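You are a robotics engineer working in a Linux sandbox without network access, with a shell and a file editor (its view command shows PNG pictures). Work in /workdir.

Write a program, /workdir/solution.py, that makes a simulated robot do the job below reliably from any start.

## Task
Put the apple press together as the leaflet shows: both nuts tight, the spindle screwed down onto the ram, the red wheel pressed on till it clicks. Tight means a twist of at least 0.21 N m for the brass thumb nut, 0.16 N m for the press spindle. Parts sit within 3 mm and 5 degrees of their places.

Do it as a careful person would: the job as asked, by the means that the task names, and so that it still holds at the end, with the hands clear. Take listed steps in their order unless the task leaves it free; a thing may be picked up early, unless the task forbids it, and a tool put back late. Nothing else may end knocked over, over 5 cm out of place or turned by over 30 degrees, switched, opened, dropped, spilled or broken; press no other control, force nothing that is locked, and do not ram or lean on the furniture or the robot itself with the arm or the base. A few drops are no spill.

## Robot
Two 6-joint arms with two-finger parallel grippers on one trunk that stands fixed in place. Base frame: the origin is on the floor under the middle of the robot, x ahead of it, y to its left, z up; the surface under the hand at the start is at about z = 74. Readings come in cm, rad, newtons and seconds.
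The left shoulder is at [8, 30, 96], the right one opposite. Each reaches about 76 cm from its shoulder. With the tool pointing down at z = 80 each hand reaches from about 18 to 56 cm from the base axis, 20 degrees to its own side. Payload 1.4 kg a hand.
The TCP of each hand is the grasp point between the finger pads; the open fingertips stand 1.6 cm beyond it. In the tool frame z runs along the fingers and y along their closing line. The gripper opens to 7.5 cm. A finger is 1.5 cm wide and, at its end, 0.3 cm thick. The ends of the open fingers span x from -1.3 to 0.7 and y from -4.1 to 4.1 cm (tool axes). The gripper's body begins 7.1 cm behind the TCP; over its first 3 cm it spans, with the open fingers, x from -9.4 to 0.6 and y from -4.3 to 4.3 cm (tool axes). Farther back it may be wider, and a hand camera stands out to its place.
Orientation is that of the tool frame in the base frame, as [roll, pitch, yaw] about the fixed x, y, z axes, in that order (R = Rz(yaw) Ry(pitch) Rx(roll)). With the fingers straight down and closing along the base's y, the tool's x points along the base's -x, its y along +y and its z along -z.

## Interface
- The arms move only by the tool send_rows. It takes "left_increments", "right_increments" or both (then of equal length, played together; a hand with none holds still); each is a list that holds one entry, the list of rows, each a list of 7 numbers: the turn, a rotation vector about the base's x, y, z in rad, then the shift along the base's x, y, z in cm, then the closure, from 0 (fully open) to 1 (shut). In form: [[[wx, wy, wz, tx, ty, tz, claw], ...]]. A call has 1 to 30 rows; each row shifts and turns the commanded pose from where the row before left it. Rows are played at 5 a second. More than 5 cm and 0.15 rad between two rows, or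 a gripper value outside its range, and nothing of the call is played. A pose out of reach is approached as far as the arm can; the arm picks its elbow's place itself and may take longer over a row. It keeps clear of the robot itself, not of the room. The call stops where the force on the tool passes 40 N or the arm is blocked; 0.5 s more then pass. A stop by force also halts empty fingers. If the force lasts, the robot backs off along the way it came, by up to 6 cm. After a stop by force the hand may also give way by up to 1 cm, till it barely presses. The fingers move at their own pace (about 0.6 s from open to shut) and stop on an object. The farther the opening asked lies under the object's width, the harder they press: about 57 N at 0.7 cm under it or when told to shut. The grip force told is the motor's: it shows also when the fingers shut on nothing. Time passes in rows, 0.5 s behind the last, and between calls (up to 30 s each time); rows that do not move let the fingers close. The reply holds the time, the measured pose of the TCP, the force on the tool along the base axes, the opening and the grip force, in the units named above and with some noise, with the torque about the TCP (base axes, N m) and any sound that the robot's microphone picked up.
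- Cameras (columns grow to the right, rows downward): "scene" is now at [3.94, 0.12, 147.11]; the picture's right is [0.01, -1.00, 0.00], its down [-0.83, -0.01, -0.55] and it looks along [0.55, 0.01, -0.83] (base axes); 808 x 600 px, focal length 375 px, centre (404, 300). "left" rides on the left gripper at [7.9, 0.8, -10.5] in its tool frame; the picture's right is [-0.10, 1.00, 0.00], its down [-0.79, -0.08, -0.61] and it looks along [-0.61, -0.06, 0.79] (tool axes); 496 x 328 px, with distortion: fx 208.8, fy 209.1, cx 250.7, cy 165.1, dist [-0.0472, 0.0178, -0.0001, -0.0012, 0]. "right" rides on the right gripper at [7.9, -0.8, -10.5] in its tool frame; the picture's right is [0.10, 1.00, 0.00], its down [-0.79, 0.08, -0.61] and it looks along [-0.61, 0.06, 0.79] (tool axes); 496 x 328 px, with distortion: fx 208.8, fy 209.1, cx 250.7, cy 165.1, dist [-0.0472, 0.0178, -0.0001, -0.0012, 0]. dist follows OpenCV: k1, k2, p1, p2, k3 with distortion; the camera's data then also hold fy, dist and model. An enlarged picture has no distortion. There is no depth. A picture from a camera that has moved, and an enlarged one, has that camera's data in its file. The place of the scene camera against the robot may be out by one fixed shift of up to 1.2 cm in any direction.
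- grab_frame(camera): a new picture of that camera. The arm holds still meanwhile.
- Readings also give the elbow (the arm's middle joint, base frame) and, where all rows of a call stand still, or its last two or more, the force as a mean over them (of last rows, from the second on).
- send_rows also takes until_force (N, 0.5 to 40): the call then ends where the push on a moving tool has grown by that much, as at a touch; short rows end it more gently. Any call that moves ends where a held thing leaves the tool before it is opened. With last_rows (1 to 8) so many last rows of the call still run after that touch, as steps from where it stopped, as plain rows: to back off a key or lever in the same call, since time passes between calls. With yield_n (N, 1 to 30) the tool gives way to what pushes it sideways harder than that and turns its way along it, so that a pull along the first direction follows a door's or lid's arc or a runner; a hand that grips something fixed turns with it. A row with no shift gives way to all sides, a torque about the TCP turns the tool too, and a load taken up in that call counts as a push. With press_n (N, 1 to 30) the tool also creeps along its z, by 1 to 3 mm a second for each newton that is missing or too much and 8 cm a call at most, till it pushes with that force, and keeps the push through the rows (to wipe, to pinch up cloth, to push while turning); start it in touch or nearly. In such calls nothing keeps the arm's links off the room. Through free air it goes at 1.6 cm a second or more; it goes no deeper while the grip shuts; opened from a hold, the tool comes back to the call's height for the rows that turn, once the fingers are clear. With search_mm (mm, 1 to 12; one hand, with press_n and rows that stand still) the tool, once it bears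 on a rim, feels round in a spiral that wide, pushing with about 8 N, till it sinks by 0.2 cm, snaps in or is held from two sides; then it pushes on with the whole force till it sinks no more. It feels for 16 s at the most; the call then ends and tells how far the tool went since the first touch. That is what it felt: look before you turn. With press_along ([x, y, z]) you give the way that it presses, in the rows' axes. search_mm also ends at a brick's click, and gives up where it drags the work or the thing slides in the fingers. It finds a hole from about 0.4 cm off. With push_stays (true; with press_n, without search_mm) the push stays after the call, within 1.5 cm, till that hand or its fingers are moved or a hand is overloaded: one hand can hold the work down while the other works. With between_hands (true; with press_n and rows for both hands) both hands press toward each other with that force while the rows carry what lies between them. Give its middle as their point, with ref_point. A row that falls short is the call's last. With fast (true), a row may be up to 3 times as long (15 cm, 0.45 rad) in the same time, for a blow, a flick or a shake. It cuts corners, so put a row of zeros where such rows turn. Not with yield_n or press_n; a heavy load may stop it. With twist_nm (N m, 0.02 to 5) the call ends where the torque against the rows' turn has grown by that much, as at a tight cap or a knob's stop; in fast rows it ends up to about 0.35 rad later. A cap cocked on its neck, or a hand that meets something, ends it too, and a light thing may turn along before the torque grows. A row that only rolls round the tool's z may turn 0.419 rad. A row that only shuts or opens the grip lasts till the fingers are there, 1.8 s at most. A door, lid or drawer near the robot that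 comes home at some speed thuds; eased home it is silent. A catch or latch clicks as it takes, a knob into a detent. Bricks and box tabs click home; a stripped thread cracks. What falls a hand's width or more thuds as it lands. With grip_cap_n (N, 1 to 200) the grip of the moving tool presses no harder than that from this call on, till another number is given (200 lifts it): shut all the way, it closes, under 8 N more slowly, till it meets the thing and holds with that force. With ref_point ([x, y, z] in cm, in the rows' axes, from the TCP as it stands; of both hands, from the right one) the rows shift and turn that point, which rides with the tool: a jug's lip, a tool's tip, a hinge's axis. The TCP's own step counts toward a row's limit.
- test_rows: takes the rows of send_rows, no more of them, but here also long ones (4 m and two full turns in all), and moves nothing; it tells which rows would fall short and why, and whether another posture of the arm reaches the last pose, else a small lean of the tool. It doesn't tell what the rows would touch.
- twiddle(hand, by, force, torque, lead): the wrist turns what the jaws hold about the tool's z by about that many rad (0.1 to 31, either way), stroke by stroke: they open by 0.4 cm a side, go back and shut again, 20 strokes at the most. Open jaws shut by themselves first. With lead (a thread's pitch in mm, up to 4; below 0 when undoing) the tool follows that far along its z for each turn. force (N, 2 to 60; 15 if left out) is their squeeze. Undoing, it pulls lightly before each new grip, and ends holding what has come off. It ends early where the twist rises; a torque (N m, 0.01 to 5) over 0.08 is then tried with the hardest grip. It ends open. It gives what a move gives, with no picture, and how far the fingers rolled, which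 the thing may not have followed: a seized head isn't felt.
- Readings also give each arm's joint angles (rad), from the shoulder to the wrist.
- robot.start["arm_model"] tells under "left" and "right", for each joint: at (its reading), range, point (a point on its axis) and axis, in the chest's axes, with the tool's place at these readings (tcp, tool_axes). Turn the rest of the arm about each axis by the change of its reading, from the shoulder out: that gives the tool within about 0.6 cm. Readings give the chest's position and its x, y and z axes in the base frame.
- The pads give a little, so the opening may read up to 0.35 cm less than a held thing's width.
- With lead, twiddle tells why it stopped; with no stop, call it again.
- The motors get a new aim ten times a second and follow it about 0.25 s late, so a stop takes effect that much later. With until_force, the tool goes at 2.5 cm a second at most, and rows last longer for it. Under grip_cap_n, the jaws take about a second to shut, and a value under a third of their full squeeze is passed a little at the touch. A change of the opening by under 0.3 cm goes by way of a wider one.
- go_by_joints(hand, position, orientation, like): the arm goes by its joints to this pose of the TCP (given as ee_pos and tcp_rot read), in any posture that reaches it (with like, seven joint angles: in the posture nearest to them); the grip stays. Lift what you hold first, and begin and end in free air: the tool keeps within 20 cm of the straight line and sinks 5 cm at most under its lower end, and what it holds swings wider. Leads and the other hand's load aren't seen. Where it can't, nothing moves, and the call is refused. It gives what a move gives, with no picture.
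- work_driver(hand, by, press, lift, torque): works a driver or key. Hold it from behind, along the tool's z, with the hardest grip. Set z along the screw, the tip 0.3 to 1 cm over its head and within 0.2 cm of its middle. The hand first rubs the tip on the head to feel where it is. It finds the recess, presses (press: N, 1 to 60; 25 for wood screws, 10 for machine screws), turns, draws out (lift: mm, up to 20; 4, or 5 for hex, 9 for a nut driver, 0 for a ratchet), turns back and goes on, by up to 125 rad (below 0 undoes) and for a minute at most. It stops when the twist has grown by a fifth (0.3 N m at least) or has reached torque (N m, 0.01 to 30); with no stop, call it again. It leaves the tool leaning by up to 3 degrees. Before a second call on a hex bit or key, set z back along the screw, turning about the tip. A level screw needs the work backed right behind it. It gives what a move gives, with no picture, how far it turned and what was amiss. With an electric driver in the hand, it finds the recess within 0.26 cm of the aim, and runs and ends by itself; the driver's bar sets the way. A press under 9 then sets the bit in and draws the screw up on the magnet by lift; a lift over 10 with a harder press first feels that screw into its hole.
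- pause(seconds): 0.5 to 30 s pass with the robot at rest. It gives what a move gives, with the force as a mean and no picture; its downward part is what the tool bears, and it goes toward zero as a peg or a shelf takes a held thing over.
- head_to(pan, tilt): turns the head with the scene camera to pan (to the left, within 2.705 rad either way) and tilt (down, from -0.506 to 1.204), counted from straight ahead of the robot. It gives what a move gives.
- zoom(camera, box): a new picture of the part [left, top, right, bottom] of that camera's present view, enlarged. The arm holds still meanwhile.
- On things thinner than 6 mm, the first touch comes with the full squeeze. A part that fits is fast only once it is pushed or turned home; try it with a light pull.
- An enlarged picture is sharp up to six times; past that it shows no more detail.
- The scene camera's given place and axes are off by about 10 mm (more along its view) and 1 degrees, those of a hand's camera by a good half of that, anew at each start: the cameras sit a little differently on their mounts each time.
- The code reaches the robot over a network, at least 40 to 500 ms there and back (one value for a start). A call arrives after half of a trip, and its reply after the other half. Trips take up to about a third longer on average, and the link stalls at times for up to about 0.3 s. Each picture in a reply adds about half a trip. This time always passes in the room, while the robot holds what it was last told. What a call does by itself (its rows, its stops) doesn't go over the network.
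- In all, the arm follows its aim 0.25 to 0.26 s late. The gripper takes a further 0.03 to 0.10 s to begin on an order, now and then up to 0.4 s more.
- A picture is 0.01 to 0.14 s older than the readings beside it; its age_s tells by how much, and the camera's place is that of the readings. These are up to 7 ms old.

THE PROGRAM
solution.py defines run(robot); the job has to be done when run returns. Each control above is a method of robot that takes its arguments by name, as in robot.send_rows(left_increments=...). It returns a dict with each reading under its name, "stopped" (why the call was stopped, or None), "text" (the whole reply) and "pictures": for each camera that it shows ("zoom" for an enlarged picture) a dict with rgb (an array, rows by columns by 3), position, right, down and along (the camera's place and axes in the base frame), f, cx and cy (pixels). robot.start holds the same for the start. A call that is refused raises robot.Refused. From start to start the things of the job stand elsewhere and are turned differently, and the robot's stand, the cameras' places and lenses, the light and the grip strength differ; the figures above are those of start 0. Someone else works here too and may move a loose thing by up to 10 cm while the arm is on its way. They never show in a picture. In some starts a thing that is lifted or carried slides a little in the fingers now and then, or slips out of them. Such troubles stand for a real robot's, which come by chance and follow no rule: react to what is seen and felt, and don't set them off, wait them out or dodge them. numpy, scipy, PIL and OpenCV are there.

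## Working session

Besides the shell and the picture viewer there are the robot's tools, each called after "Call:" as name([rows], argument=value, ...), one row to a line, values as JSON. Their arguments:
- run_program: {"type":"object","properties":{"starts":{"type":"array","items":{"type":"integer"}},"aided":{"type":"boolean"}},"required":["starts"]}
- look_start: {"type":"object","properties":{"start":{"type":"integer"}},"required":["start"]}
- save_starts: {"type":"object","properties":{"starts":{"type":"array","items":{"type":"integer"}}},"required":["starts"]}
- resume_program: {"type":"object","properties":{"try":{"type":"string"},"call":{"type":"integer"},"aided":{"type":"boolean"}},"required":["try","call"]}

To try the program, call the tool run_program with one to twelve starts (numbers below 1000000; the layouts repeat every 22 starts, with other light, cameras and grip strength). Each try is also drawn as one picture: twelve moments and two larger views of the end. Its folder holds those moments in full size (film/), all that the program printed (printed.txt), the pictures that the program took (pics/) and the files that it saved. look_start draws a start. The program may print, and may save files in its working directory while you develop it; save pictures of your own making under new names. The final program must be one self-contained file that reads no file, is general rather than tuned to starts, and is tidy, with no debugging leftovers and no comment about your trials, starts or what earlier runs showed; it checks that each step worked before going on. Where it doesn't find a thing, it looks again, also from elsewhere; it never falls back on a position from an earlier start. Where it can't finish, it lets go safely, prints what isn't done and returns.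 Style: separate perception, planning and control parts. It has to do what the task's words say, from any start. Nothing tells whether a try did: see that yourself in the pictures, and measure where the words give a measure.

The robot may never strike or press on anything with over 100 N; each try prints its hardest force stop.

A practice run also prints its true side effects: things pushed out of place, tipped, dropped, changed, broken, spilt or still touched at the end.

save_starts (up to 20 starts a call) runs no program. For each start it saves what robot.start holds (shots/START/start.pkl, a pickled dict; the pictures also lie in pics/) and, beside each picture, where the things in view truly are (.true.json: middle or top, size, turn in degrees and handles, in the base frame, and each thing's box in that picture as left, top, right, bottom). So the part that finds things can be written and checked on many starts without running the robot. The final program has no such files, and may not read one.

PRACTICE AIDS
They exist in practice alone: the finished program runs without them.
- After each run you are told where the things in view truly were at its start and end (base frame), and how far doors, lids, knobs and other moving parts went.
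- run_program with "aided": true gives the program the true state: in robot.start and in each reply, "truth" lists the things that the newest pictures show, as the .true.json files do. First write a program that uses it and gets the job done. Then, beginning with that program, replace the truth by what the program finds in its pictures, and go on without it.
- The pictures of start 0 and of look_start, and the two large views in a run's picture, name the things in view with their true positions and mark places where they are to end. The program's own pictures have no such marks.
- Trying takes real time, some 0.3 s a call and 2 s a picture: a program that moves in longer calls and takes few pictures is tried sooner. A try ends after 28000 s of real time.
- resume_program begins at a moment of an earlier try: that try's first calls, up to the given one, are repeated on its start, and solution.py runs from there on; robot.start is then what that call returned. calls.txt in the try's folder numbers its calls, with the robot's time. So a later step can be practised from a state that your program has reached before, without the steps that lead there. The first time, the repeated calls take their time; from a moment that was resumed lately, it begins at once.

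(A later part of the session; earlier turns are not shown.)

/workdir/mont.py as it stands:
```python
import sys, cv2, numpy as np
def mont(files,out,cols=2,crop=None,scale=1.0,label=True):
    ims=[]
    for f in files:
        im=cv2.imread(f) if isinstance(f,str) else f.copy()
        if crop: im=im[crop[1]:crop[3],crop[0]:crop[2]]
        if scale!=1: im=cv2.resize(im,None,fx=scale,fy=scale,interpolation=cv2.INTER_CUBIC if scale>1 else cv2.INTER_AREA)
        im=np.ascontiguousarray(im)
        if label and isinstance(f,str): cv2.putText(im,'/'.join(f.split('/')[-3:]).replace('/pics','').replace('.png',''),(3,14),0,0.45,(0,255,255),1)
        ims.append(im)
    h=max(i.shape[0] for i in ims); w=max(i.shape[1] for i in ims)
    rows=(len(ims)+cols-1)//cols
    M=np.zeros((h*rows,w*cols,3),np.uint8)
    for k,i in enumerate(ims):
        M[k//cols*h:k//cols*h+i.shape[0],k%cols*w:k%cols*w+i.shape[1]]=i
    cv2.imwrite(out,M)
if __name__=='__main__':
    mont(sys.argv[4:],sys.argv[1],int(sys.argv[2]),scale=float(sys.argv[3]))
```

```bash
cd /workdir; awk '/== STEP 13 /,/== STEP 18 /' runs/047_start13/log.txt | cut -c1-200 | grep -v '^   reach' | awk 'NR<62 || /SETB|STEP|PLAN|INSPECT|there|search|lowered/' 
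```

```text
== STEP 13 stave call 727 t 1344 real 08:00:33
PLAN stave left w 1.0 lean -30 pinch [0.  0.  8.9] early 0.7 -0.2/-0.4 from [45.  33.4 74.6] to [47.4 -2.7 78. ] seat
 fix 224 l ok rack 0.92/154 stave 1.00/230 | hand turn [ 0.1  0.1 -0. ] shift [0.03 0.07 0.  ] | turn [-0.   0.  -1.3] shift [0.   0.01 0.  ] 0.1s
   closed 0.9 1.0
 fix 226 l ok press 0.86/1200 stave 0.90/231 | hand turn [ 0.1 -0.1  0.1] shift [ 0.07  0.12 -0.05] | turn [-0.1 -0.3 -0.8] shift [-0.1  -0.06  0.06] 0.3s
   room [0.36 0.39] [1.15 0.24]
 fix 228 l ok press 0.81/1241 stave 0.93/223 | hand turn [0.1 0.  0.1] shift [0.02 0.01 0.01] | turn [ 0.2  0.2 -0.5] shift [ 0.06 -0.07 -0.03] 0.4s
   room [0.36 0.39] [1.15 0.25]
 fix 230 l ok press 0.81/1265 stave 0.90/193 | hand turn [-0.   0.1 -0.1] shift [-0.02 -0.07  0.05] | turn [ 0.5 -0.1 -0.1] shift [-0.01 -0.05  0.02] 0.4s
 fix 232 l ok press 0.81/1268 stave 0.90/171 | hand turn [0.1 0.  0.1] shift [ 0.03  0.03 -0.06] | turn [0.5 0.  0.1] shift [ 0.   -0.06 -0.  ] 0.4s
   before dip [-0.    0.03] [-0.    0.29  0.04] h 1.01
   after dip [ 0.05 -0.    1.21] [-1.1  -1.28 -0.07]
   lowered [0.06 0.   0.74] [-0.16 -0.15  0.29]
 fix 234 l ok press 0.80/1351 stave 0.94/201 | hand turn [ 0.1 -0.   0. ] shift [0.03 0.03 0.02] | turn [ 0.   0.  -1.1] shift [-0.01  0.03 -0.06] 0.4s
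   INSPECT stave [ 0.04  0.02 -1.14] [-0.01  0.03 -0.06]
== STEP 14 black hoop call 758 t 1394 real 08:01:22
 panorama 236
  there? stave [52.3 -5.8 77.8] 0.71/45 vis 0.52
  there? stave [52.4  5.7 77.9] 1.00/21 vis 0.41
PLAN black hoop left w 0.96 lean -35 pinch [8.4 0.  1.1] early 0.7 -0.6/-0.7 from [58.3 26.6 74. ] to [52.3  0.1 80. ] seat
 fix 236 l ok rack 1.00/181 black hoop 0.98/825 | hand turn [-0.   0.1  0. ] shift [-0.01  0.    0.03] | turn [ 0.  0. -0.] shift [ 0.02  0.01 -0.  ] 0.1s
 fix 238 l ok rack 1.00/229 black hoop 0.97/653 | hand turn [-0.   0.1  0. ] shift [-0.03 -0.04 -0.02] | turn [ 0. -0.  0.] shift [ 0.01  0.01 -0.  ] 0.1s
   closed 0.96 0.96
 fix 240 l ok press 0.90/779 black hoop 0.91/213 | hand turn [ 0.1  0.2 -0.1] shift [-0.06 -0.01 -0.05] | turn [-0.1  0.2 -0. ] shift [ 0.03  0.01 -0.02] 0.3s
   room [0.53 0.61] [1.85 0.36]
 fix 242 l ok press 0.90/867 black hoop 0.94/219 | hand turn [ 0.  0. -0.] shift [ 0.   -0.   -0.03] | turn [-0.1 -0.  -0. ] shift [0.   0.01 0.01] 0.3s
 fix 244 l ok press 0.90/831 black hoop 0.94/221 | hand turn [ 0. -0.  0.] shift [ 0.01 -0.01 -0.02] | turn [-0.1 -0.  -0. ] shift [-0.    0.01  0.01] 0.3s
   before dip [0.   0.03] [ 0.03 -0.1   0.01] h 0.59
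   after dip [ 0.19 -0.2   1.56] [-1.69 -1.83 -0.03]
   lowered [0.13 0.01 0.32] [-0.21 -0.47 -0.22]
 fix 246 l ok press 0.85/965 black hoop 0.92/200 | hand turn [ 0.   0.1 -0. ] shift [-0.02  0.02 -0.05] | turn [-0.3  0.1  0.1] shift [-0.2   0.   -0.06] 0.3s
   INSPECT black hoop [-0.25  0.08  0.11] [-0.2   0.   -0.06]
== STEP 15 flanged hoop call 795 t 1446 real 08:02:07
 panorama 248
  there? stave [49.5 -4.8 77.9] 0.70/54 vis 0.61
  there? stave [52.3 -5.8 77.8] 0.07/41 vis 0.45
  there? stave [52.4  5.7 77.9] 1.00/21 vis 0.41
  there? black hoop [52.1  0.  79.9] 0.89/167 vis 0.37
  search stave (array([52.3,  5.7, 78.1]), 1, 1.5, np.False_)
PLAN stave right w 1.0 lean -40 pinch [0.  0.  9.4] early 0.7 -0.4/-0.4 from [52.3  5.7 78.1] to [52.3 -5.5 78. ] seat
 fix 248 r ok press 0.78/660 stave 0.96/97 | hand turn [-0.1  0.1 -0.1] shift [ 0.07 -0.08 -0.1 ] | turn [ 0.  -0.  -0.2] shift [-0.03 -0.01 -0.  ] 0.3s
   closed 0.9 1.0
 fix 250 r ok press 0.84/476 stave 0.96/243 | hand turn [-0.   0.1  0.1] shift [-0.08  0.09  0.02] | turn [ 0.1  0.6 -0.5] shift [ 0.04 -0.08  0.18] 0.3s
   room [0.5  0.52] [1.77 0.37]
 fix 252 r ok press 0.89/711 stave 0.97/195 | hand turn [-0.1 -0.1  0. ] shift [ 0.07 -0.04  0.  ] | turn [-0.1  0.4 -0.6] shift [ 0.04 -0.07 -0.  ] 0.4s
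   room [0.5  0.53] [1.79 0.36]
 fix 254 r ok press 0.84/678 stave 0.88/106 | hand turn [ 0.1  0.1 -0.1] shift [ 0.   -0.02  0.  ] | turn [-0.2 -0.1 -0.6] shift [-0.03 -0.07  0.03] 0.4s
 fix 256 r ok press 0.85/711 stave 0.87/60 | hand turn [-0.1 -0.   0.1] shift [-0.03  0.05 -0.04] | turn [ 0.  -0.1 -0.5] shift [-0.02 -0.09  0.01] 0.4s
   before dip [-0.04 -0.02] [-0.77  0.22  0.  ] h 0.93
   after dip [-0.49 -0.28 -0.8 ] [-0.78  0.25  0.  ]
 fix 258 r ok press 0.84/713 stave 0.86/55 | hand turn [-0.  -0.1  0. ] shift [-0.05  0.02  0.03] | turn [ 0.  -0.  -0.4] shift [ 0.   -0.07  0.  ] 0.4s
 fix 260 r ok press 0.84/718 stave 0.80/55 | hand turn [ 0.  -0.  -0.1] shift [ 0.02 -0.01  0.  ] | turn [ 0.1 -0.1 -0.4] shift [-0.02 -0.08  0.02] 0.4s
   before dip [ 0.02 -0.  ] [-0.67 -0.38 -0.08] h 0.86
   after dip [-0.03 -0.    0.18] [-0.04 -1.3  -0.09]
 fix 262 r ok press 0.86/738 stave 0.82/65 | hand turn [-0.  0. -0.] shift [ 0.02 -0.03 -0.05] | turn [ 0.2 -0.2 -0.4] shift [-0.03 -0.1   0.03] 0.4s
   before dip [0.02 0.07] [ 0.29 -0.32 -0.11] h 0.61
   after dip [-0.06  0.07  0.19] [ 0.67 -0.92 -0.22]
 fix 264 r ok press 0.85/726 stave 0.87/71 | hand turn [ 0. -0. -0.] shift [-0.   -0.05  0.02] | turn [ 0.2 -1.4 -0.3] shift [-0.24 -0.09  0.21] 0.4s
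 fix 266 r ok press 0.85/754 stave 0.84/64 | hand turn [-0.  0.  0.] shift [ 0.01 -0.   -0.02] | turn [ 0.3  0.2 -0.3] shift [ 0.03 -0.1  -0.01] 0.4s
   before dip [0.03 0.03] [-0.8  -0.24  0.12] h 0.37
   after dip [-0.    0.04  0.24] [-0.51 -0.78  0.14]
!! SETBACK ('the stave does not go into its place',) ['co', '_carry_out', 'place', 'enter']
== STEP 16 stave call 931 t 1695 real 08:05:40
   lowered [-0.07 -0.17 -0.  ] [-0.25  0.13  0.1 ]
   INSPECT stave [ 0.19 -0.27  0.37] [ 0.09  0.11 -0.04]
  there? stave [52.4  5.7 77.9] 0.48/21 vis 0.30
  there? black hoop [52.2  0.  79.9] 0.93/174 vis 0.39
PLAN stave right w 1.0 lean -60 pinch [ 0.  -0.6  9.4] early 0.7 -0.0/-0.4 from [34.6 20.9 74.6] to [52.3 -5.5 78. ] seat
   lowered [0.36 0.15 0.5 ] [ 0.53 -0.58 -0.41]
   INSPECT stave [ 0.1  -0.73  1.11] [ 0.02  0.02 -0.01]
== STEP 17 flanged hoop call 1102 t 2014 real 08:10:43
  there? stave [52.4  5.7 77.9] 0.59/22 vis 0.32
  there? black hoop [52.2 -0.1 79.9] 0.95/170 vis 0.37
  there? stave [52.3 -5.5 78. ] 0.95/21 vis 0.43
PLAN flanged hoop right w 1.41 lean -30 pinch [-4.2  4.2  0.8] early 0.0 -0.9/-0.7 from [ 62. -23.  74.] to [52.3  0.1 86.6] seat
   lowered [-0.29 -0.12 -0.23] [-0.61  0.52  0.16]
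   INSPECT flanged hoop [-0.2   0.15 -0.22] [ 0.14 -0.02  0.08]
== STEP 18 ram call 1148 t 2094 real 08:11:59
```

```bash
cd /workdir; awk '/== STEP 11 /,/== STEP 12 /' runs/047_start13/log.txt | cut -c1-200 | grep -v '^   reach'; python3 - <<'EOF'
from mont import mont
import cv2,glob
print(sorted(glob.glob('runs/047_start13/pan*')))
ims=[cv2.resize(cv2.imread('runs/047_start13/pan_%d.jpg'%k)[480:860,1040:1440],None,fx=1.25,fy=1.25) for k in (236,248)]
ims+=[cv2.resize(cv2.imread('runs/047_start13/ov_%d.jpg'%k),(496,368)) for k in (235,245,247,244)]
mont(ims,'v/a.png',3)
EOF
```

```text
== STEP 11 stave call 564 t 1028 real 07:56:18
PLAN stave right w 1.0 lean -70 pinch [0.  0.  8.9] early 0 -0.3/-0.2 from [34.6 33.4 74.6] to [52.3 -5.5 78. ] seat
 fix 180 r ok rack 0.99/159 stave 0.93/167 | hand turn [-0.  -0.1  0. ] shift [ 0.07 -0.04 -0.07] | turn [ 0.   0.  -1.1] shift [0.01 0.02 0.  ] 0.1s
   closed 0.9 1.0
 fix 182 r ok press 0.93/283 stave 0.85/61 | hand turn [-0.2  0.   0.1] shift [-0.02 -0.04  0.04] | turn [-0.1  1.5 -0.3] shift [ 0.18 -0.08 -0.32] 0.3s
   room [0.8  0.81] [1.07 0.68]
 fix 184 r ok press 0.91/425 stave 0.90/65 | hand turn [-0.1 -0.   0.2] shift [-0.04 -0.06  0.04] | turn [-0.1  0.4 -0.2] shift [ 0.03 -0.08 -0.12] 0.3s
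   room [0.8  0.81] [1.06 0.62]
 fix 186 r ok press 0.89/468 stave 0.88/63 | hand turn [-0.   0.  -0.1] shift [-0.   -0.08 -0.03] | turn [-0.1  0.4 -0.3] shift [ 0.01 -0.09 -0.21] 0.3s
 fix 188 r ok press 0.88/467 stave 0.90/65 | hand turn [-0.1  0.  -0. ] shift [-0.04 -0.02  0.  ] | turn [-0.1  0.5 -0.3] shift [ 0.04 -0.11 -0.12] 0.4s
 fix 190 r ok press 0.89/479 stave 0.83/60 | hand turn [-0.   0.   0.1] shift [ 0.01 -0.04 -0.03] | turn [-0.1  0.3 -0.4] shift [ 0.03 -0.12 -0.08] 0.4s
 fix 192 r ok press 0.85/473 stave 0.79/57 | hand turn [-0.  0. -0.] shift [-0.03 -0.03 -0.04] | turn [-0.1  0.1 -0.5] shift [ 0.06 -0.13 -0.02] 0.4s
   before dip [0.24 0.39] [-0.48 -0.04  0.25] h -0.15
   after dip [0.12 0.55 0.24] [-0.22  0.25  0.6 ]
 fix 194 r ok press 0.87/443 stave 0.75/53 | hand turn [-0.1 -0.  -0. ] shift [-0.01 -0.04  0.04] | turn [-0.1  0.2 -0.5] shift [ 0.08 -0.13 -0.  ] 0.3s
 fix 196 r ok press 0.90/461 stave 0.89/65 | hand turn [-0.   0.   0.1] shift [-0.01 -0.02 -0.05] | turn [-0.1  0.3 -0.5] shift [ 0.06 -0.12 -0.06] 0.3s
 fix 198 r ok press 0.89/453 stave 0.85/61 | hand turn [-0.  -0.1 -0. ] shift [-0.02 -0.04  0.04] | turn [-0.1  0.2 -0.5] shift [ 0.04 -0.13 -0.04] 0.3s
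 fix 200 r ok press 0.87/443 stave 0.86/63 | hand turn [-0.1  0.1  0.1] shift [-0.05  0.03 -0.06] | turn [-0.1  0.2 -0.5] shift [ 0.03 -0.13 -0.03] 0.3s
   before dip [0.19 0.44] [ 0.03 -0.51  0.5 ] h 0.18
   after dip [0.07 0.63 0.39] [ 0.47 -0.52  1.08]
 fix 202 r ok press 0.89/451 stave 0.85/62 | hand turn [-0.1 -0.1  0. ] shift [-0.   -0.03  0.07] | turn [-0.1  0.3 -0.5] shift [ 0.02 -0.14 -0.06] 0.3s
 fix 204 r ok press 0.87/472 stave 0.82/60 | hand turn [-0. -0.  0.] shift [ 0.   -0.02 -0.02] | turn [-0.1  0.2 -0.5] shift [ 0.02 -0.14 -0.05] 0.3s
 fix 206 r ok press 0.88/460 stave 0.83/60 | hand turn [-0. -0.  0.] shift [-0.02 -0.03  0.02] | turn [-0.1  0.2 -0.5] shift [ 0.03 -0.13 -0.04] 0.3s
 fix 208 r ok press 0.88/459 stave 0.86/62 | hand turn [-0.1 -0.  -0. ] shift [-0.02 -0.06 -0.04] | turn [-0.1  0.1 -0.6] shift [ 0.02 -0.15 -0.03] 0.3s
   before dip [0.26 0.51] [-0.24 -0.53  0.47] h -0.13
   after dip [0.23 0.74 0.46] [ 0.15 -0.38  1.14]
   lowered [-0.72  0.53 -1.55] [0.62 2.24 1.8 ]
   lowered [-1.32  0.56 -1.54] [0.01 4.09 2.66]
   lowered [-1.87  0.54 -1.5 ] [-0.83  5.69  3.49]
 fix 210 r ok press 0.93/420 stave 0.75/21 | hand turn [ 0.  -0.1  0.2] shift [ 0.01 -0.07 -0.01] | turn [2.3 0.6 0.7] shift [ 0.05 -0.22 -0.16] 0.3s
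   INSPECT stave [2.33 0.62 0.72] [ 0.05 -0.22 -0.16]
== STEP 12 stave call 697 t 1295 real 07:59:55
['runs/047_start13/pan_134.jpg', 'runs/047_start13/pan_236.jpg', 'runs/047_start13/pan_248.jpg', 'runs/047_start13/pan_296.jpg', 'runs/047_start13/pan_332.jpg', 'runs/047_start13/pan_344.jpg', 'runs/047_start13/pan_354.jpg', 'runs/047_start13/pan_364.jpg', 'runs/047_start13/pan_372.jpg', 'runs/047_start13/pan_380.jpg', 'runs/047_start13/pan_390.jpg', 'runs/047_start13/pan_398.jpg', 'runs/047_start13/pan_408.jpg', 'runs/047_start13/pan_418.jpg', 'runs/047_start13/pan_426.jpg', 'runs/047_start13/pan_436.jpg', 'runs/047_start13/pan_446.jpg']
```

View /workdir/v/a.png

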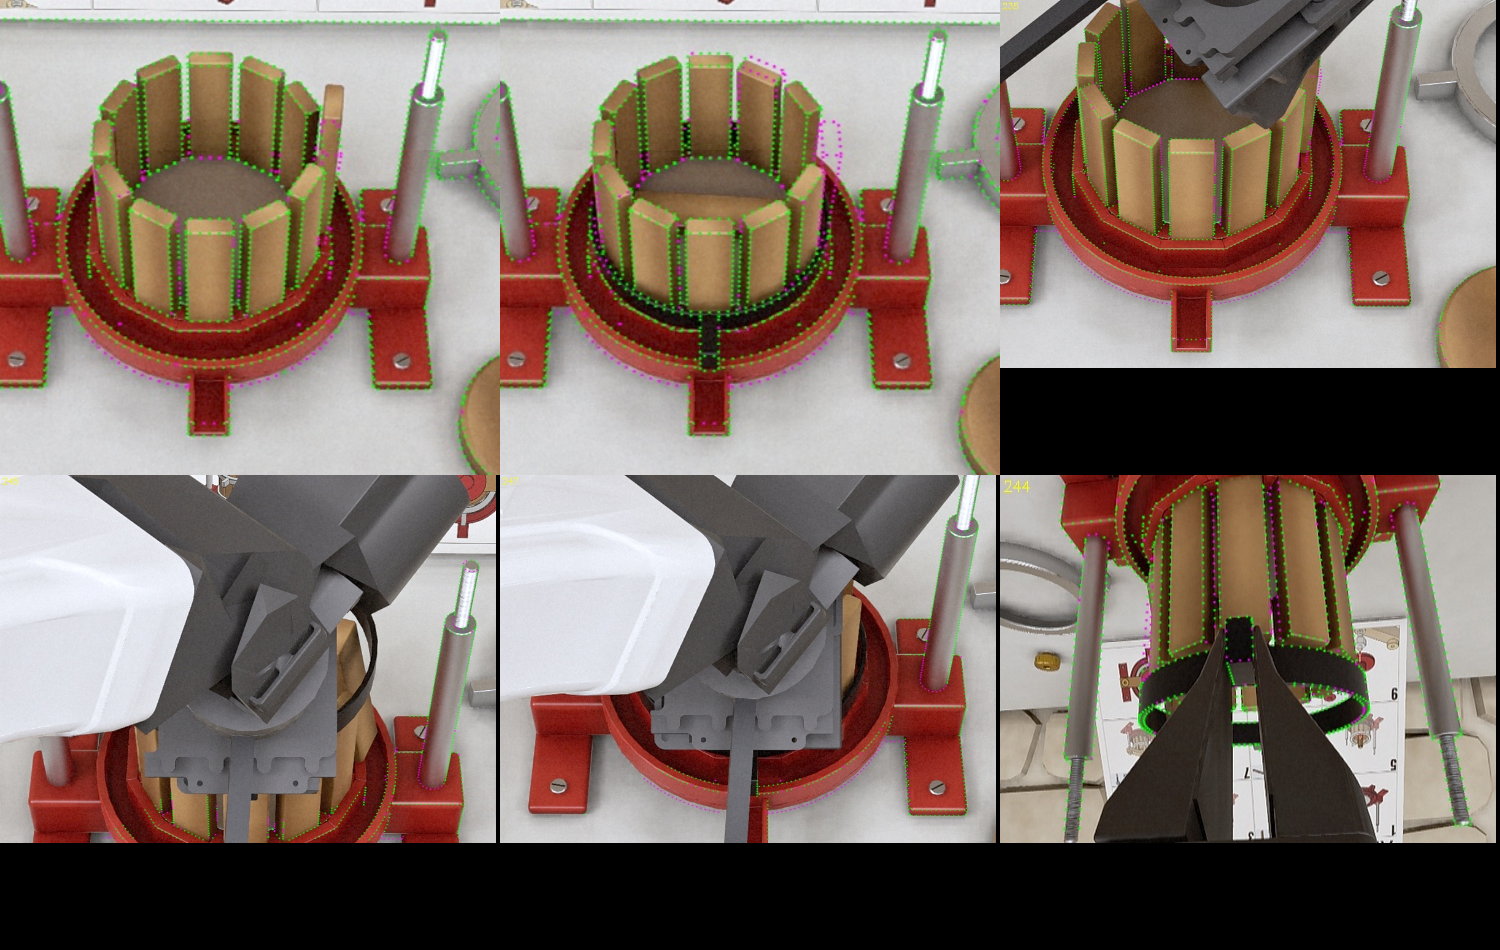

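```bash
cd /workdir; wc -l src/*.py; ls dev | head -100; cat sm.sh
```

```text
    82 src/10_geometry.py
   175 src/20_solids.py
    81 src/30_kinematics.py
   293 src/40_edges.py
   167 src/50_models.py
    91 src/55_world.py
   159 src/57_search.py
    90 src/60_calibration.py
   237 src/70_arm.py
    79 src/75_sight.py
   159 src/77_survey.py
   117 src/80_routes.py
   133 src/82_grasps.py
   203 src/83_planner.py
    63 src/84_seats.py
   113 src/85_moves.py
   270 src/87_handling.py
    88 src/88_fastening.py
   178 src/95_job.py
  2778 total
__pycache__
cam0.pkl
cam1.pkl
data.py
dims.py
e1.py
e10.py
e11.py
e12.py
e13.py
e14.py
e15.py
e16.py
e17.py
e18.py
e19.py
e2.py
e20.py
e21.py
e22.py
e23.py
e3.py
e4.py
e5.py
e6.py
e7.py
e8.py
e9.py
ed.py
grip.pkl
harness.py
lib0.py
photos0.pkl
photos1.pkl
prog.py
t1.py
t10.py
t11.py
t12.py
t13.py
t14.py
t15.py
t16.py
t17.py
t2.py
t20.py
t21.py
t22.py
t23.py
t3.py
t30.py
t31.py
t4.py
t40.py
t41.py
t42.py
t43.py
t44.py
t45.py
t46.py
t47.py
t5.py
t50.py
t51.py
t52.py
t53.py
t54.py
t55.py
t56.py
t57.py
t6.py
t7.py
t8.py
t9.py
world0.pkl
world1.pkl
world10.pkl
world11.pkl
world12.pkl
world13.pkl
world14.pkl
world15.pkl
world16.pkl
world17.pkl
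world18.pkl
world19.pkl
world2.pkl
world3.pkl
world4.pkl
world5.pkl
world6.pkl
world7.pkl
world8.pkl
world9.pkl
#!/bin/bash
# summary of a run: steps compressed
for d in runs/$(printf %03d $1)_start${2:-*}; do echo "=== $d"; python3 - $d <<'PY'
import sys,re
L=open(sys.argv[1]+'/log.txt').read().splitlines();out=[];fx=0
for l in L:
    m=re.match(r' fix (\d+)',l)
    if m: fx=int(m.group(1))
    if l.startswith('== STEP'): p=l.split();out.append('%s %s t%s f%d'%(p[2],' '.join(p[3:-6]),p[-3],fx))
    elif l.startswith('PLAN') and out: p=l.split();i=p.index('w');out[-1]+=' | %s %s w%s %s %s'%(p[1],p[i-1][0],p[i+1],p[i+3],p[p.index('from')-1])+(' TABLE' if p[-1]=='table' else '')
    elif l.startswith('   before dip') and out: out[-1]+=' .'
    elif l.startswith('  stroke') and out: out[-1]+=' '+l.split()[3]
    elif l.startswith('!!') and out: out[-1]+=' !!f%d '%fx+l[12:].split(',)')[0]+l.split(',')[-1]
    elif l.startswith('   ##') and out: out[-1]+=' #'+l[5:70]
    elif l.startswith('  search') and out: out[-1]+=' S:'+re.sub(r'array|np.float32','',l[9:])[:60]
    elif l.startswith(('READY','END','Not done','The press','Traceback')) or 'Error' in l: out.append(l[:200])
keep=[o for o in out if not re.fullmatch(r'\d+ stave t\S+ f\d+ \| stave \S \S+ \S+ \S+ \.',o)]
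print('\n'.join(k[:420] for k in keep))
PY
done
```

```bash
cd /workdir; cat src/87_handling.py
```

```text
# =============================================================================
# Control: picking up, lining up and letting go
# =============================================================================

class Unseen(Setback):
    """The fingers hold something, but the cameras do not find it there."""


def spread_about(body, point, turn, shift):
    """Covariance of a body that may turn about a point of its parent's frame, and shift."""
    lever = np.eye(6)
    lever[3:, :3] = np.cross(np.eye(3), body.local[:3, 3] - point).T
    return lever @ spread(turn, shift) @ lever.T


def between_pads(in_hand, grasp):
    """The pads centre a part between them and align it; the rest of its pose stays as it was."""
    off = step_between(pose(PINCH), in_hand @ grasp.tool @ pose(PINCH)) * (0, 1, 0, 1, 0, 1)
    return stepped(pose(PINCH), off) @ pose(-PINCH) @ inv(grasp.tool)


class Handler:
    """Handles single parts, watching with the hand camera and the head camera."""

    TRIALS = ((0, 0), (-0.14, 0), (0, 0), (0.14, 0), (-0.28, 0), (-0.08, 0.12), (-0.08, -0.12), (0.28, 0), (0.1, 0.12), (0.1, -0.12))
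    SNAP_PUSHES = (3, 5, 8, 12)

    def __init__(self, mover):
        self.mover, self.sight, self.rig, self.world = mover, mover.sight, mover.rig, mover.world

    def look(self, arm, part, also=(), before=None, border=2.0):
        """Fit the hand and a part to both cameras' views of that part and of some more points."""
        points = np.vstack([corners_of(part), *also])
        views = [self.sight.hand_view(arm, points, border), self.sight.head_view(points, border)]
        landmarks = [other for other in self.world.obstacles(part) if other.kind != "leaflet"
                     and np.linalg.norm(other.position[:2] - part.position[:2]) < 22]
        return self.sight.fix(arm, views, landmarks, [part], before=before).good

    def check(self, arm, stopped=None):
        if arm.held is not None and arm.width < arm.hold_width - min(0.15 + 0.12 * arm.hold_width, 0.5):
            kind = arm.held.kind
            self.world.parts.remove(arm.held)
            arm.held = None
            raise Setback(f"the {kind} slipped out of the fingers")
        if stopped:
            raise Setback(f"the {arm.name} arm was stopped: {stopped}")

    def reach(self, arm, target, within=0.15, shift=1.0):
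        """Bring the fingertips to their place along a straight line, by the readings alone."""
        trim = np.zeros(6)
        for attempt in range(5):
            wanting = arm.error(target, PINCH)
            miss = max(np.linalg.norm(wanting[3:]), 8 * np.linalg.norm(wanting[:3]))
            if miss < within + 0.02 * attempt:
                break
            if miss > 0.7 and attempt < 2:
                self.check(arm, arm.slide_to(target, shift))
            else:
                goal = arm.angles_for(target)
                self.check(arm, arm.settle_to(goal + arm.resting(goal) + trim))
                trim += np.clip(0.45 * (goal - arm.q), -0.3 * DEG, 0.3 * DEG)

    # -- picking up and letting go --------------------------------------------

    def _close_in(self, arm, part, tool, way, width):
        """Come down over a part along a way, finding the part anew at each point of it."""
        self.mover.go(arm, shifted(part.pose @ tool, way[-1]), width)
        arm.anchor()
        for offset in way[::-1]:
            self.reach(arm, shifted(part.pose @ tool, offset), 0.8, 2.0)
            part.cov = resting_spread(part, 0.1, 1.5) if part.kind == "stave" else resting_spread(part, 0.4, 3)
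            if not self.look(arm, part):
                raise Setback(f"the {part.kind} is not where it was")
        self.reach(arm, shifted(part.pose @ tool, way[0]), 0.3)

    def pick(self, move):
        """Take a part from where it rests and lift it."""
        arm, part, grasp, way = move.arm, move.part, move.grasp, move.get.way
        part.local = move.get.where
        self._close_in(arm, part, grasp.tool, way, grasp.width + move.source.room)
        self.reach(arm, part.pose @ grasp.tool, 0.17, 0.7)
        in_hand = inv(arm.pose) @ part.pose
        arm.set_width(0)
        print('   closed',arm.width,grasp.width)
        if not -0.2 < grasp.width - arm.width < 0.25 + 0.12 * grasp.width:
            arm.set_width(grasp.width + move.source.room)
            raise Setback(f"the fingers did not close on the {part.kind}")
        self._take(arm, part, grasp, in_hand)
        self.check(arm, arm.slide(way[0], 0.7))

    @staticmethod
    def _take(arm, part, grasp, in_hand):
        part.parent, part.local, part.askew = arm.hand, between_pads(in_hand, grasp), False
        part.cov = spread_about(part, PINCH, (1, 2.5, 1), (0.2, 0.06, 0.2))
        arm.held, arm.grasp, arm.borne, arm.hold_width = part, grasp, 1.0, arm.width

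    def release(self, arm, rise):
        """Let go, opening as far as there is room, and rise clear."""
        part = arm.held
        part.attach(None)
        arm.held = None
        arm.relax()
        way_up = arm.angles_for(np.array([shifted(arm.pose, Z * height) for height in (0, rise / 2)]))
        rooms = [room for room in (2.4, 1.6, 1.1, 0.7)
                 if Space(arm, self.world.obstacles(part), arm.grasp.width + room).gaps(way_up, 1).min() > 0.2]
        arm.set_width(arm.grasp.width + max(rooms, default=0.45))
        self.check(arm, arm.slide(rise * Z, 0.8))

    def back_off(self, arm):
        """After a setback: rise clear of the work. A part that is stuck fast is let go where it is."""
        arm.anchor()
        self.check(arm)
        for _ in range(3):
            if self.mover.space(arm).gaps(arm.q[None])[0] > 1.5:
                return
            height = arm.pose[2, 3]
            self.check(arm, arm.slide(3.5 * Z, 0.7))
            if arm.held is not None and arm.pose[2, 3] < height + 0.8:
                arm.held.askew = True
                self.release(arm, 4)

    # -- lining up and fitting ------------------------------------------------

    def watch(self, arm, goal):
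        """See how the held part lies in the hand and against its goal."""
        part = arm.held
        self.check(arm)
        before = part, part.local, part.cov + spread_about(part, PINCH, (0.3, 0.5, 0.3), 0.04)
        for turn, shift in (((0.7, 4, 0.7), (0.5, 0.06, 0.5)), ((2, 15, 2), (1.0, 0.1, 1.0))):
            part.local = between_pads(part.local, arm.grasp)
            part.cov = spread_about(part, PINCH, turn, shift)
            if self.look(arm, part, [goal[:3, 3]], before):
                return
        raise Unseen(f"the {part.kind} is not seen in the hand")

    @staticmethod
    def offset(arm, goal):
        """The turn and shift that the held part still needs to reach a goal."""
        return step_between(arm.held.pose, goal)

    def bring(self, arm, where, within=0.3, shift=1.0):
        self.reach(arm, where @ inv(arm.held.local), within, shift)

    def carry(self, arm, put):
        """Carry the held part along a station's way, looking at each point of it."""
        self.mover.go(arm, shifted(put.where, put.way[-1]) @ inv(arm.held.local))
        for offset in put.way[:0:-1]:
            self.bring(arm, shifted(put.where, offset), 0.6)
            self.watch(arm, shifted(put.where, put.way[0]))
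            self._check_room(arm, [shifted(put.where, offset) for offset in (put.way[0], put.early * Z)])

    def _check_room(self, arm, wheres):
        """Make sure that the hand can bring its part to some poses, the way the part now lies in it."""
        qs, margins = arm.calibration.inverse(np.array(wheres) @ inv(arm.held.local))
        print('   room',margins,Space(arm, self.world.obstacles(), arm.width).gaps(qs, 0.25))
        if margins.min() < -0.03 or Space(arm, self.world.obstacles(), arm.width).gaps(qs, 0.25).min() < -0.25:
            raise Setback(f"the {arm.held.kind} has shifted too far in the fingers")

    @staticmethod
    def drift(arm):
        """How the held part moves for each cm that the shoulder alone lowers it."""
        motion = arm.slopes(arm.q, arm.held.local[:3, 3])[3:, 1]
        return motion / -motion[2]

    def wanting(self, arm, entry):
        """The turn and the sideways shift by which the shoulder alone would miss the entry."""
        step = self.offset(arm, entry)
        step[3:] += self.drift(arm) * step[5]
        return step

    def line_up(self, arm, entry, station, tries=5):
        """With the wrist alone, bring the held part where the shoulder would lower it onto the entry.

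        Gives the number of corrections made.
        """
        weights = np.array([1 / (3 * DEG), 1 / (3 * DEG), 2 / station.turn, 50, 50, 1.5])
        trim = np.zeros(6)
        for attempt in range(tries):
            wanting = self.wanting(arm, entry)
            if np.linalg.norm(wanting[3:5]) < station.within and abs(wanting[2]) < station.turn:
                return attempt
            slopes = arm.slopes(arm.q, arm.held.local[:3, 3])[:, 3:]
            slopes[3:5] += np.outer(self.drift(arm)[:2], slopes[5])
            goal = arm.read + np.append(np.zeros(3), np.linalg.lstsq(slopes * weights[:, None], wanting * weights, rcond=None)[0])
            self.check(arm, arm.shake_to(goal + arm.resting(goal) + trim))
            trim[3:] += (goal - arm.read)[3:] / (attempt + 1.5)
        return tries

    def hover(self, arm, entry, station, height=0.8):
        """Hold the part just above an entry, lined up with it as the cameras tell."""
        for _ in range(3):
            self.bring(arm, shifted(entry, -height * self.drift(arm)), 0.3)
            self.watch(arm, entry)
            wanting = self.wanting(arm, entry)
            if np.linalg.norm(wanting[3:5]) < 0.4 and np.linalg.norm(wanting[:3]) < 2 * DEG and self.offset(arm, entry)[5] < -0.3:
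                break
        if self.line_up(arm, entry, station):
            self.watch(arm, entry)
            self.line_up(arm, entry, station)

    def dip(self, arm, depth):
        """Lower the held part by the shoulder alone."""
        shoulder = np.eye(6)[1]
        change = shoulder * depth / -arm.slopes(arm.q, arm.held.local[:3, 3])[5, 1]
        aim = arm.read + arm.resting(arm.q) + shoulder * arm.FRICTION
        self.check(arm, arm.play([aim + change * share for share in np.linspace(0, 1, int(depth / 0.3) + 2)]))

    def snap(self, arm, goal):
        """Push the held part straight down, harder and harder, till it is heard to snap home."""
        q, point = arm.angles_for(shifted(goal, 0.4 * Z) @ inv(arm.held.local)) - arm.q + arm.read, arm.held.local[:3, 3]
        for push in self.SNAP_PUSHES:
            if "snap" in self.rig.sounds or "click" in self.rig.sounds:
                break
            self.check(arm, arm.play([q + arm.resting(q) + arm.yielding(q, -push * Z, point)] * 3))
            print('   push',push,self.offset(arm,goal)[3:],self.rig.sounds)
        self.check(arm, arm.relax())

    def enter(self, arm, station, goal):
        """Get the held part started in its place; where it lands on the rim, try again a little to one side."""
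        outward = unit((arm.held.position - arm.camera.position) * (1, 1, 0))
        for along, across in self.TRIALS:
            entry = shifted(goal, station.depth * Z + along * outward + across * np.cross(Z, outward))
            self.hover(arm, entry, station)
            print('   before dip',self.wanting(arm,entry)[3:5],self.offset(arm,entry)[:3]/DEG,'h %.2f'%-self.offset(arm,entry)[5])
            self.rig.sounds = ""
            self.dip(arm, 1.6 - self.offset(arm, entry)[5])
            if station.snaps:
                self.snap(arm, goal)
            print('   after dip',self.offset(arm,entry)[3:],self.offset(arm,entry)[:3]/DEG)
            if self.offset(arm, entry)[5] > (0.7 if station.snaps else 0.45):
                return
        raise Setback(f"the {arm.held.kind} does not go into its place")

    def lower(self, arm, where):
        """Lower the held part; where it sticks, shake it and push a little harder."""
        for beyond in (0.3, 1.2, 2.4):
            self.check(arm, arm.slide_to(shifted(where, -beyond * Z) @ inv(arm.held.local), 0.5))
            print('   lowered',self.offset(arm,where)[3:],self.offset(arm,where)[:3]/DEG)
            if self.offset(arm, where)[5] < -0.5:
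                self.check(arm, arm.shake_to(arm.aim))
            if self.offset(arm, where)[5] > -0.25:
                return

    def place(self, arm, station, put):
        """Put the held part down at a station, and see how it has come to rest."""
        part, goal = arm.held, put.where
        self.carry(arm, put)
        if station.depth:
            self.enter(arm, station, goal)
        else:
            self.bring(arm, shifted(goal, 1.5 * Z))
            with contextlib.suppress(Unseen):
                self.watch(arm, goal)
        if not station.snaps:
            self.lower(arm, shifted(goal, put.early * Z))
        self.release(arm, 5 if part.kind == "stave" else 4)
        self._inspect(arm, part, shifted(goal, station.thread.travel * Z) if station.thread else goal)

    def _inspect(self, arm, part, goal):
        for part.local, part.cov in ((goal, spread((1.5, 1.5, 2), (0.15, 0.15, 0.6))), (part.local, spread(4, (0.4, 0.4, 1)))):
            if self.look(arm, part):
                part.askew = abs(part.position[2] - goal[2, 3]) > 0.3 or tilt_of(part.pose) > 3 * DEG
                print('   INSPECT',part.kind,step_between(goal,part.pose)[:3]/DEG,step_between(goal,part.pose)[3:])
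                if not part.askew and goal[2, 3] < TABLE_TOP + 1:
                    part.local = upright(*part.position[:2], goal[2, 3], yaw_of(part.pose))
                return
        self.world.parts.remove(part)
        raise Setback(f"the {part.kind} is not where it was put")
```

```bash
cd /workdir; cat src/95_job.py src/88_fastening.py
```

```text
# =============================================================================
# The job
# =============================================================================

class Job:
    """Works through the seats in the leaflet's order: look, plan, act, and after a setback back off and look again."""

    HEAD_AIMS = ((0.0, 0.95), (0.08, 0.9), (-0.08, 1.0))
    PATIENCE = 12

    def __init__(self, robot):
        self.rig, self.world = Rig(robot), World()
        self.sight, self.planner = Sight(self.rig, self.world), Planner(self.rig, self.world)
        self.survey, self.mover = Survey(self.sight), Mover(self.sight)
        self.handler = Handler(self.mover)
        self.fastener = Fastener(self.handler)
        self.seats, self.to_clear, self.upset = [], [], False
        self.most_done, self.idle_steps = 0, 0

    def run(self):
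        if any(self._attempt(self._get_ready, aim) for aim in self.HEAD_AIMS):
            self._work()
        self._finish()

    def _attempt(self, action, *arguments):
        try:
            action(*arguments)
        except (Setback, self.rig.robot.Refused, np.linalg.LinAlgError) as setback:
            print(f"Setback: {setback}")
            self.upset = True
            return False
        return True

    def _work(self):
        while self.idle_steps < self.PATIENCE and (self.upset or not all(seat.done for seat in self.seats)):
            self._attempt(self._step)
            done = sum(seat.done + (seat.part is not None) for seat in self.seats)
            if done > self.most_done:
                self.most_done, self.idle_steps, self.planner.failed = done, 0, []
            self.idle_steps += 1

    def _finish(self):
        """Leave the hands empty and clear, look at the result and say what is wanting."""
        for _ in range(3):
            if self._attempt(self._clear_hands):
                break
        if self.seats:
            self._attempt(self._look_round)
        undone = [f"{seat.kind} ({'not fitted' if seat.part is None else 'not tight'})" for seat in self.seats if not seat.done]
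        print("Not done: " + (", ".join(undone) or "everything") if undone or not self.seats else "The press is assembled.")

    # -- getting ready --------------------------------------------------------

    def _get_ready(self, head_aim):
        if self.upset:
            self._clear_hands()
        else:
            self.mover.clear_the_view()
        self.survey.first(self.sight.aim_head(*head_aim))
        for arm in (self.rig.right, self.rig.left):
            self.mover.calibrate(arm)
        self._look_out()
        press = self.world.one("press")
        self.seats = self.planner.stave_order(stave_seats(press), self.world.all("stave")) + other_seats(press)
        self.to_clear = [part for part in self.world.loose() if part.kind != "stave" and self.planner.shut_in(part, self._later(part))]

    # -- looking --------------------------------------------------------------

    def _clear_hands(self):
        """After a setback back off and set down what is held; then park both arms."""
        for arm in self.rig.arms if self.upset else ():
            self.handler.back_off(arm)
            if arm.held is not None:
                refuge = self.planner.refuge(arm)
                if refuge is None:
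                    raise Setback(f"no place to set the {arm.held.kind} down")
                self.handler.place(arm, *refuge)
        for arm in sorted(self.rig.arms, key=lambda arm: arm.side * arm.q[0]):
            self.mover.park(arm)
        self.upset = False

    def _look_round(self):
        """Check the loose parts and those fitted last, and search the panorama for what is missing."""
        recent = list(dict.fromkeys(seat.kind for seat in self.seats if seat.part is not None))[-2:]
        doubtful = [part for part in self.world.parts if not part.fitted or part.kind in recent]
        self.survey.refresh(doubtful, [(seat.kind, seat.where) for seat in self.seats if seat.kind in [*recent, self._next_seat().kind]])
        self._take_stock()

    def _look_out(self):
        """Search with the hand cameras, where the head camera cannot see, for what is still missing."""
        for arm, q, spots in self.mover.lookouts(self.survey.hidden_spots(), 5) if self.survey.missing() else ():
            self.mover.go(arm, q, FULL_WIDTH)
            self.sight.fix(arm, [self.sight.hand_view(arm)], [part for part in self.world.parts if part.kind in ("press", "rack")])
            self.survey.search([self.survey.clues_in(self.sight.hand_view(arm, spots, 6))])
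            if not self.survey.missing():
                return

    def _take_stock(self):
        """Note which part sits in which seat."""
        for seat in self.seats:
            if seat.carrier and self.world.one(seat.carrier) and self.world.one(seat.carrier).fitted:
                seat.where[:2, 3] = self.world.one(seat.carrier).position[:2]
            if seat.part not in self.world.parts:
                seat.part, seat.tight = next((part for part in self.world.loose() if seat.holds(part)), None), False
            if seat.part is not None:
                seat.part.fitted, seat.part.askew = True, False

    # -- one step -------------------------------------------------------------

    def _next_seat(self):
        return next((seat for seat in self.seats if not seat.done), self.seats[-1])

    def _seat_for(self, part):
        return next(seat for seat in self.seats if seat.kind == part.kind and seat.part is None)

    def _later(self, part):
        """Stand-ins for the parts that will be in the press when it is a part's turn."""
        before = self.seats[:self.seats.index(self._seat_for(part))]
        return [Part(seat.kind, seat.where) for seat in before if seat.part is None]

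    def _step(self):
        if self.upset or self.to_clear or self._next_seat().kind != "stave" or not self.survey.undisturbed():
            self._clear_hands()
            self._look_round()
            self._look_out()
        seat = self._next_seat()
        if seat.part is None:
            self._carry_out(self._clearing_move() or self._move_toward(seat))
        elif not seat.done:
            self._screw(seat)

    def _aside(self, part):
        return self.planner.aside(part, self._seat_for(part), self._later(part))

    def _clearing_move(self):
        """A move that takes a part away from where the growing press would shut it in."""
        while self.to_clear:
            kind = self.to_clear.pop().kind
            for part in self.world.loose(kind):
                move = self._aside(part) if self.planner.shut_in(part, self._later(part)) else None
                if move is not None:
                    return move
        return None

    def _move_toward(self, seat):
        parts = self.world.loose(seat.kind)
        parts = [part for part in parts if part.askew or tilt_of(part.pose) > 0.2] or parts
        if not parts:
            raise Setback(f"no {seat.kind} is to be found")
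        move = self.planner.next_move(parts, seat)
        if move is None or move.rating < self.planner.AWKWARD:
            blocker = self.planner.blocker(parts, seat)
            move = blocker and self._aside(blocker) or move
        if move is None:
            raise Setback(f"no way to get the {seat.kind} to its place")
        return move

    def _carry_out(self, move):
        self.planner.failed.append((move.arm, move.grasp))
        self.handler.pick(move)
        self.handler.place(move.arm, move.station, move.put)
        self._take_stock()
        if isinstance(move.station, Seat) and not move.part.fitted:
            move.part.askew = True
            raise Setback(f"the {move.part.kind} does not sit right")
        self.planner.failed.pop()

    def _screw(self, seat):
        sweep = self.planner.sweep(seat.part, seat)
        if sweep is None:
            raise Setback(f"no room to turn the {seat.kind}")
        self.fastener.screw(seat, sweep)


def run(robot):
    Job(robot).run()


# =============================================================================
# Control: screwing parts down
# =============================================================================

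class Fastener:
    """Turns nuts and the spindle. The tool leans, so each stroke swings the whole hand round the thread's axis."""

    FRICTION_TWIST, FIRST_TWIST, SEATED = 0.15, 0.25, 0.3

    def __init__(self, handler):
        self.handler, self.mover, self.rig = handler, handler.mover, handler.rig

    @staticmethod
    def _arc(arm, tool, axis, angle, drop, step):
        """Aims that swing a tool pose round an upright axis."""
        shares = np.linspace(0, 1, int(abs(angle) / step) + 2)[1:]
        return arm.aims_along(arm.angles_for(np.array([shifted(turned(tool, Z * angle * k, axis), -Z * drop * k) for k in shares])))

    def _height(self, arm, seat):
        """How far a part on its thread stands above its seat."""
        part = seat.part
        part.cov = spread((0.4, 0.4, 20 if PERIODS[part.kind] else 0), (0.06, 0.06, 0.2))
        if not self.handler.look(arm, part):
            raise Setback(f"the {part.kind} is not seen on its thread")
        return part.position[2] - seat.where[2, 3]

    def screw(self, seat, sweep):
        """Screw a part that rests on its thread down till it is tight."""
        arm, part, thread, width = sweep.arm, seat.part, seat.thread, sweep.grasp.width + sweep.ROOM
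        drop, stiff = thread.pitch * sweep.angle / (2 * np.pi), False

        def start():
            return pose(part.position, sweep.where[:3, :3]) @ sweep.grasp.tool

        self.mover.go(arm, shifted(start(), 2.5 * Z), width)
        arm.anchor()
        for stroke in range(int(1.5 * thread.travel / drop) + 8):
            if stroke % 3 == 0 or stiff:
                height = self._height(arm, seat)
                print('  stroke',stroke,'height %.2f'%height,'yaw %.0f'%(yaw_of(part.pose)/DEG))
            self.handler.reach(arm, start(), 0.35, 0.7)
            first = arm.pose
            try:
                self._grip(arm, part, thread)
                if height < self.SEATED and (stiff or height < -0.05):
                    seat.tight = self._tighten(arm, part, thread, sweep.angle, drop)
                    stiff = False
                else:
                    stiff = self._spin(arm, part, sweep.angle, drop, height < drop + self.SEATED)
            finally:
                arm.set_width(width, grip_cap_n=200)
            angle = -step_between(first, arm.pose)[2]
            height -= drop * angle / sweep.angle
            part.local = shifted(part.pose @ upright(0, 0, 0, -angle), (seat.where[2, 3] + max(height, 0) - part.position[2]) * Z)
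            if seat.tight:
                return self.handler.check(arm, arm.slide(3 * Z))
            self.handler.check(arm, arm.play(self._arc(arm, turned(start(), -Z * angle, part.position), part.position, angle, 0, 8 * DEG)))
        raise Setback(f"the {part.kind} does not get tight")

    @staticmethod
    def _grip(arm, part, thread):
        arm.set_width(0, grip_cap_n=thread.grip)
        if not 2.4 < arm.width < 3.4:
            raise Setback(f"the fingers did not close on the {part.kind}")

    def _spin(self, arm, part, angle, drop, near_the_end):
        """One stroke; gives whether it met a resistance."""
        first=arm.pose
        aims = self._arc(arm, arm.pose, part.position, -angle, drop + 0.05, (5 if near_the_end else 7.5) * DEG)
        stopped = arm.play(aims, twist_nm=self.FIRST_TWIST) if near_the_end else arm.play(aims)
        print('     spin %.0f Tz %.2f'%(-step_between(first,arm.pose)[2]/DEG,arm.torque[2]),arm.force,'w',arm.width,(apply(arm.pose,PINCH)-part.position).round(2),stopped)
        if stopped:
            arm.anchor()
        return bool(stopped)

    def _tighten(self, arm, part, thread, angle, drop):
        """One stroke in short steps; gives whether the twist has reached its mark."""
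        first=arm.pose
        for aim in self._arc(arm, arm.pose, part.position, -angle, drop / 2, 4 * DEG):
            self.handler.check(arm, arm.play([aim]))
            twist = arm.torque[2] + np.cross(arm.pose[:3, 3] - part.position, arm.force)[2] / 100
            print('     %.0f Tz %.2f %.2f'%(-step_between(first,arm.pose)[2]/DEG,arm.torque[2],twist),arm.force,'w',arm.width,(apply(arm.pose,PINCH)-part.position).round(2))
            if twist > thread.twist + self.FRICTION_TWIST:
                break
        arm.relax()
        return twist > thread.twist + self.FRICTION_TWIST
```

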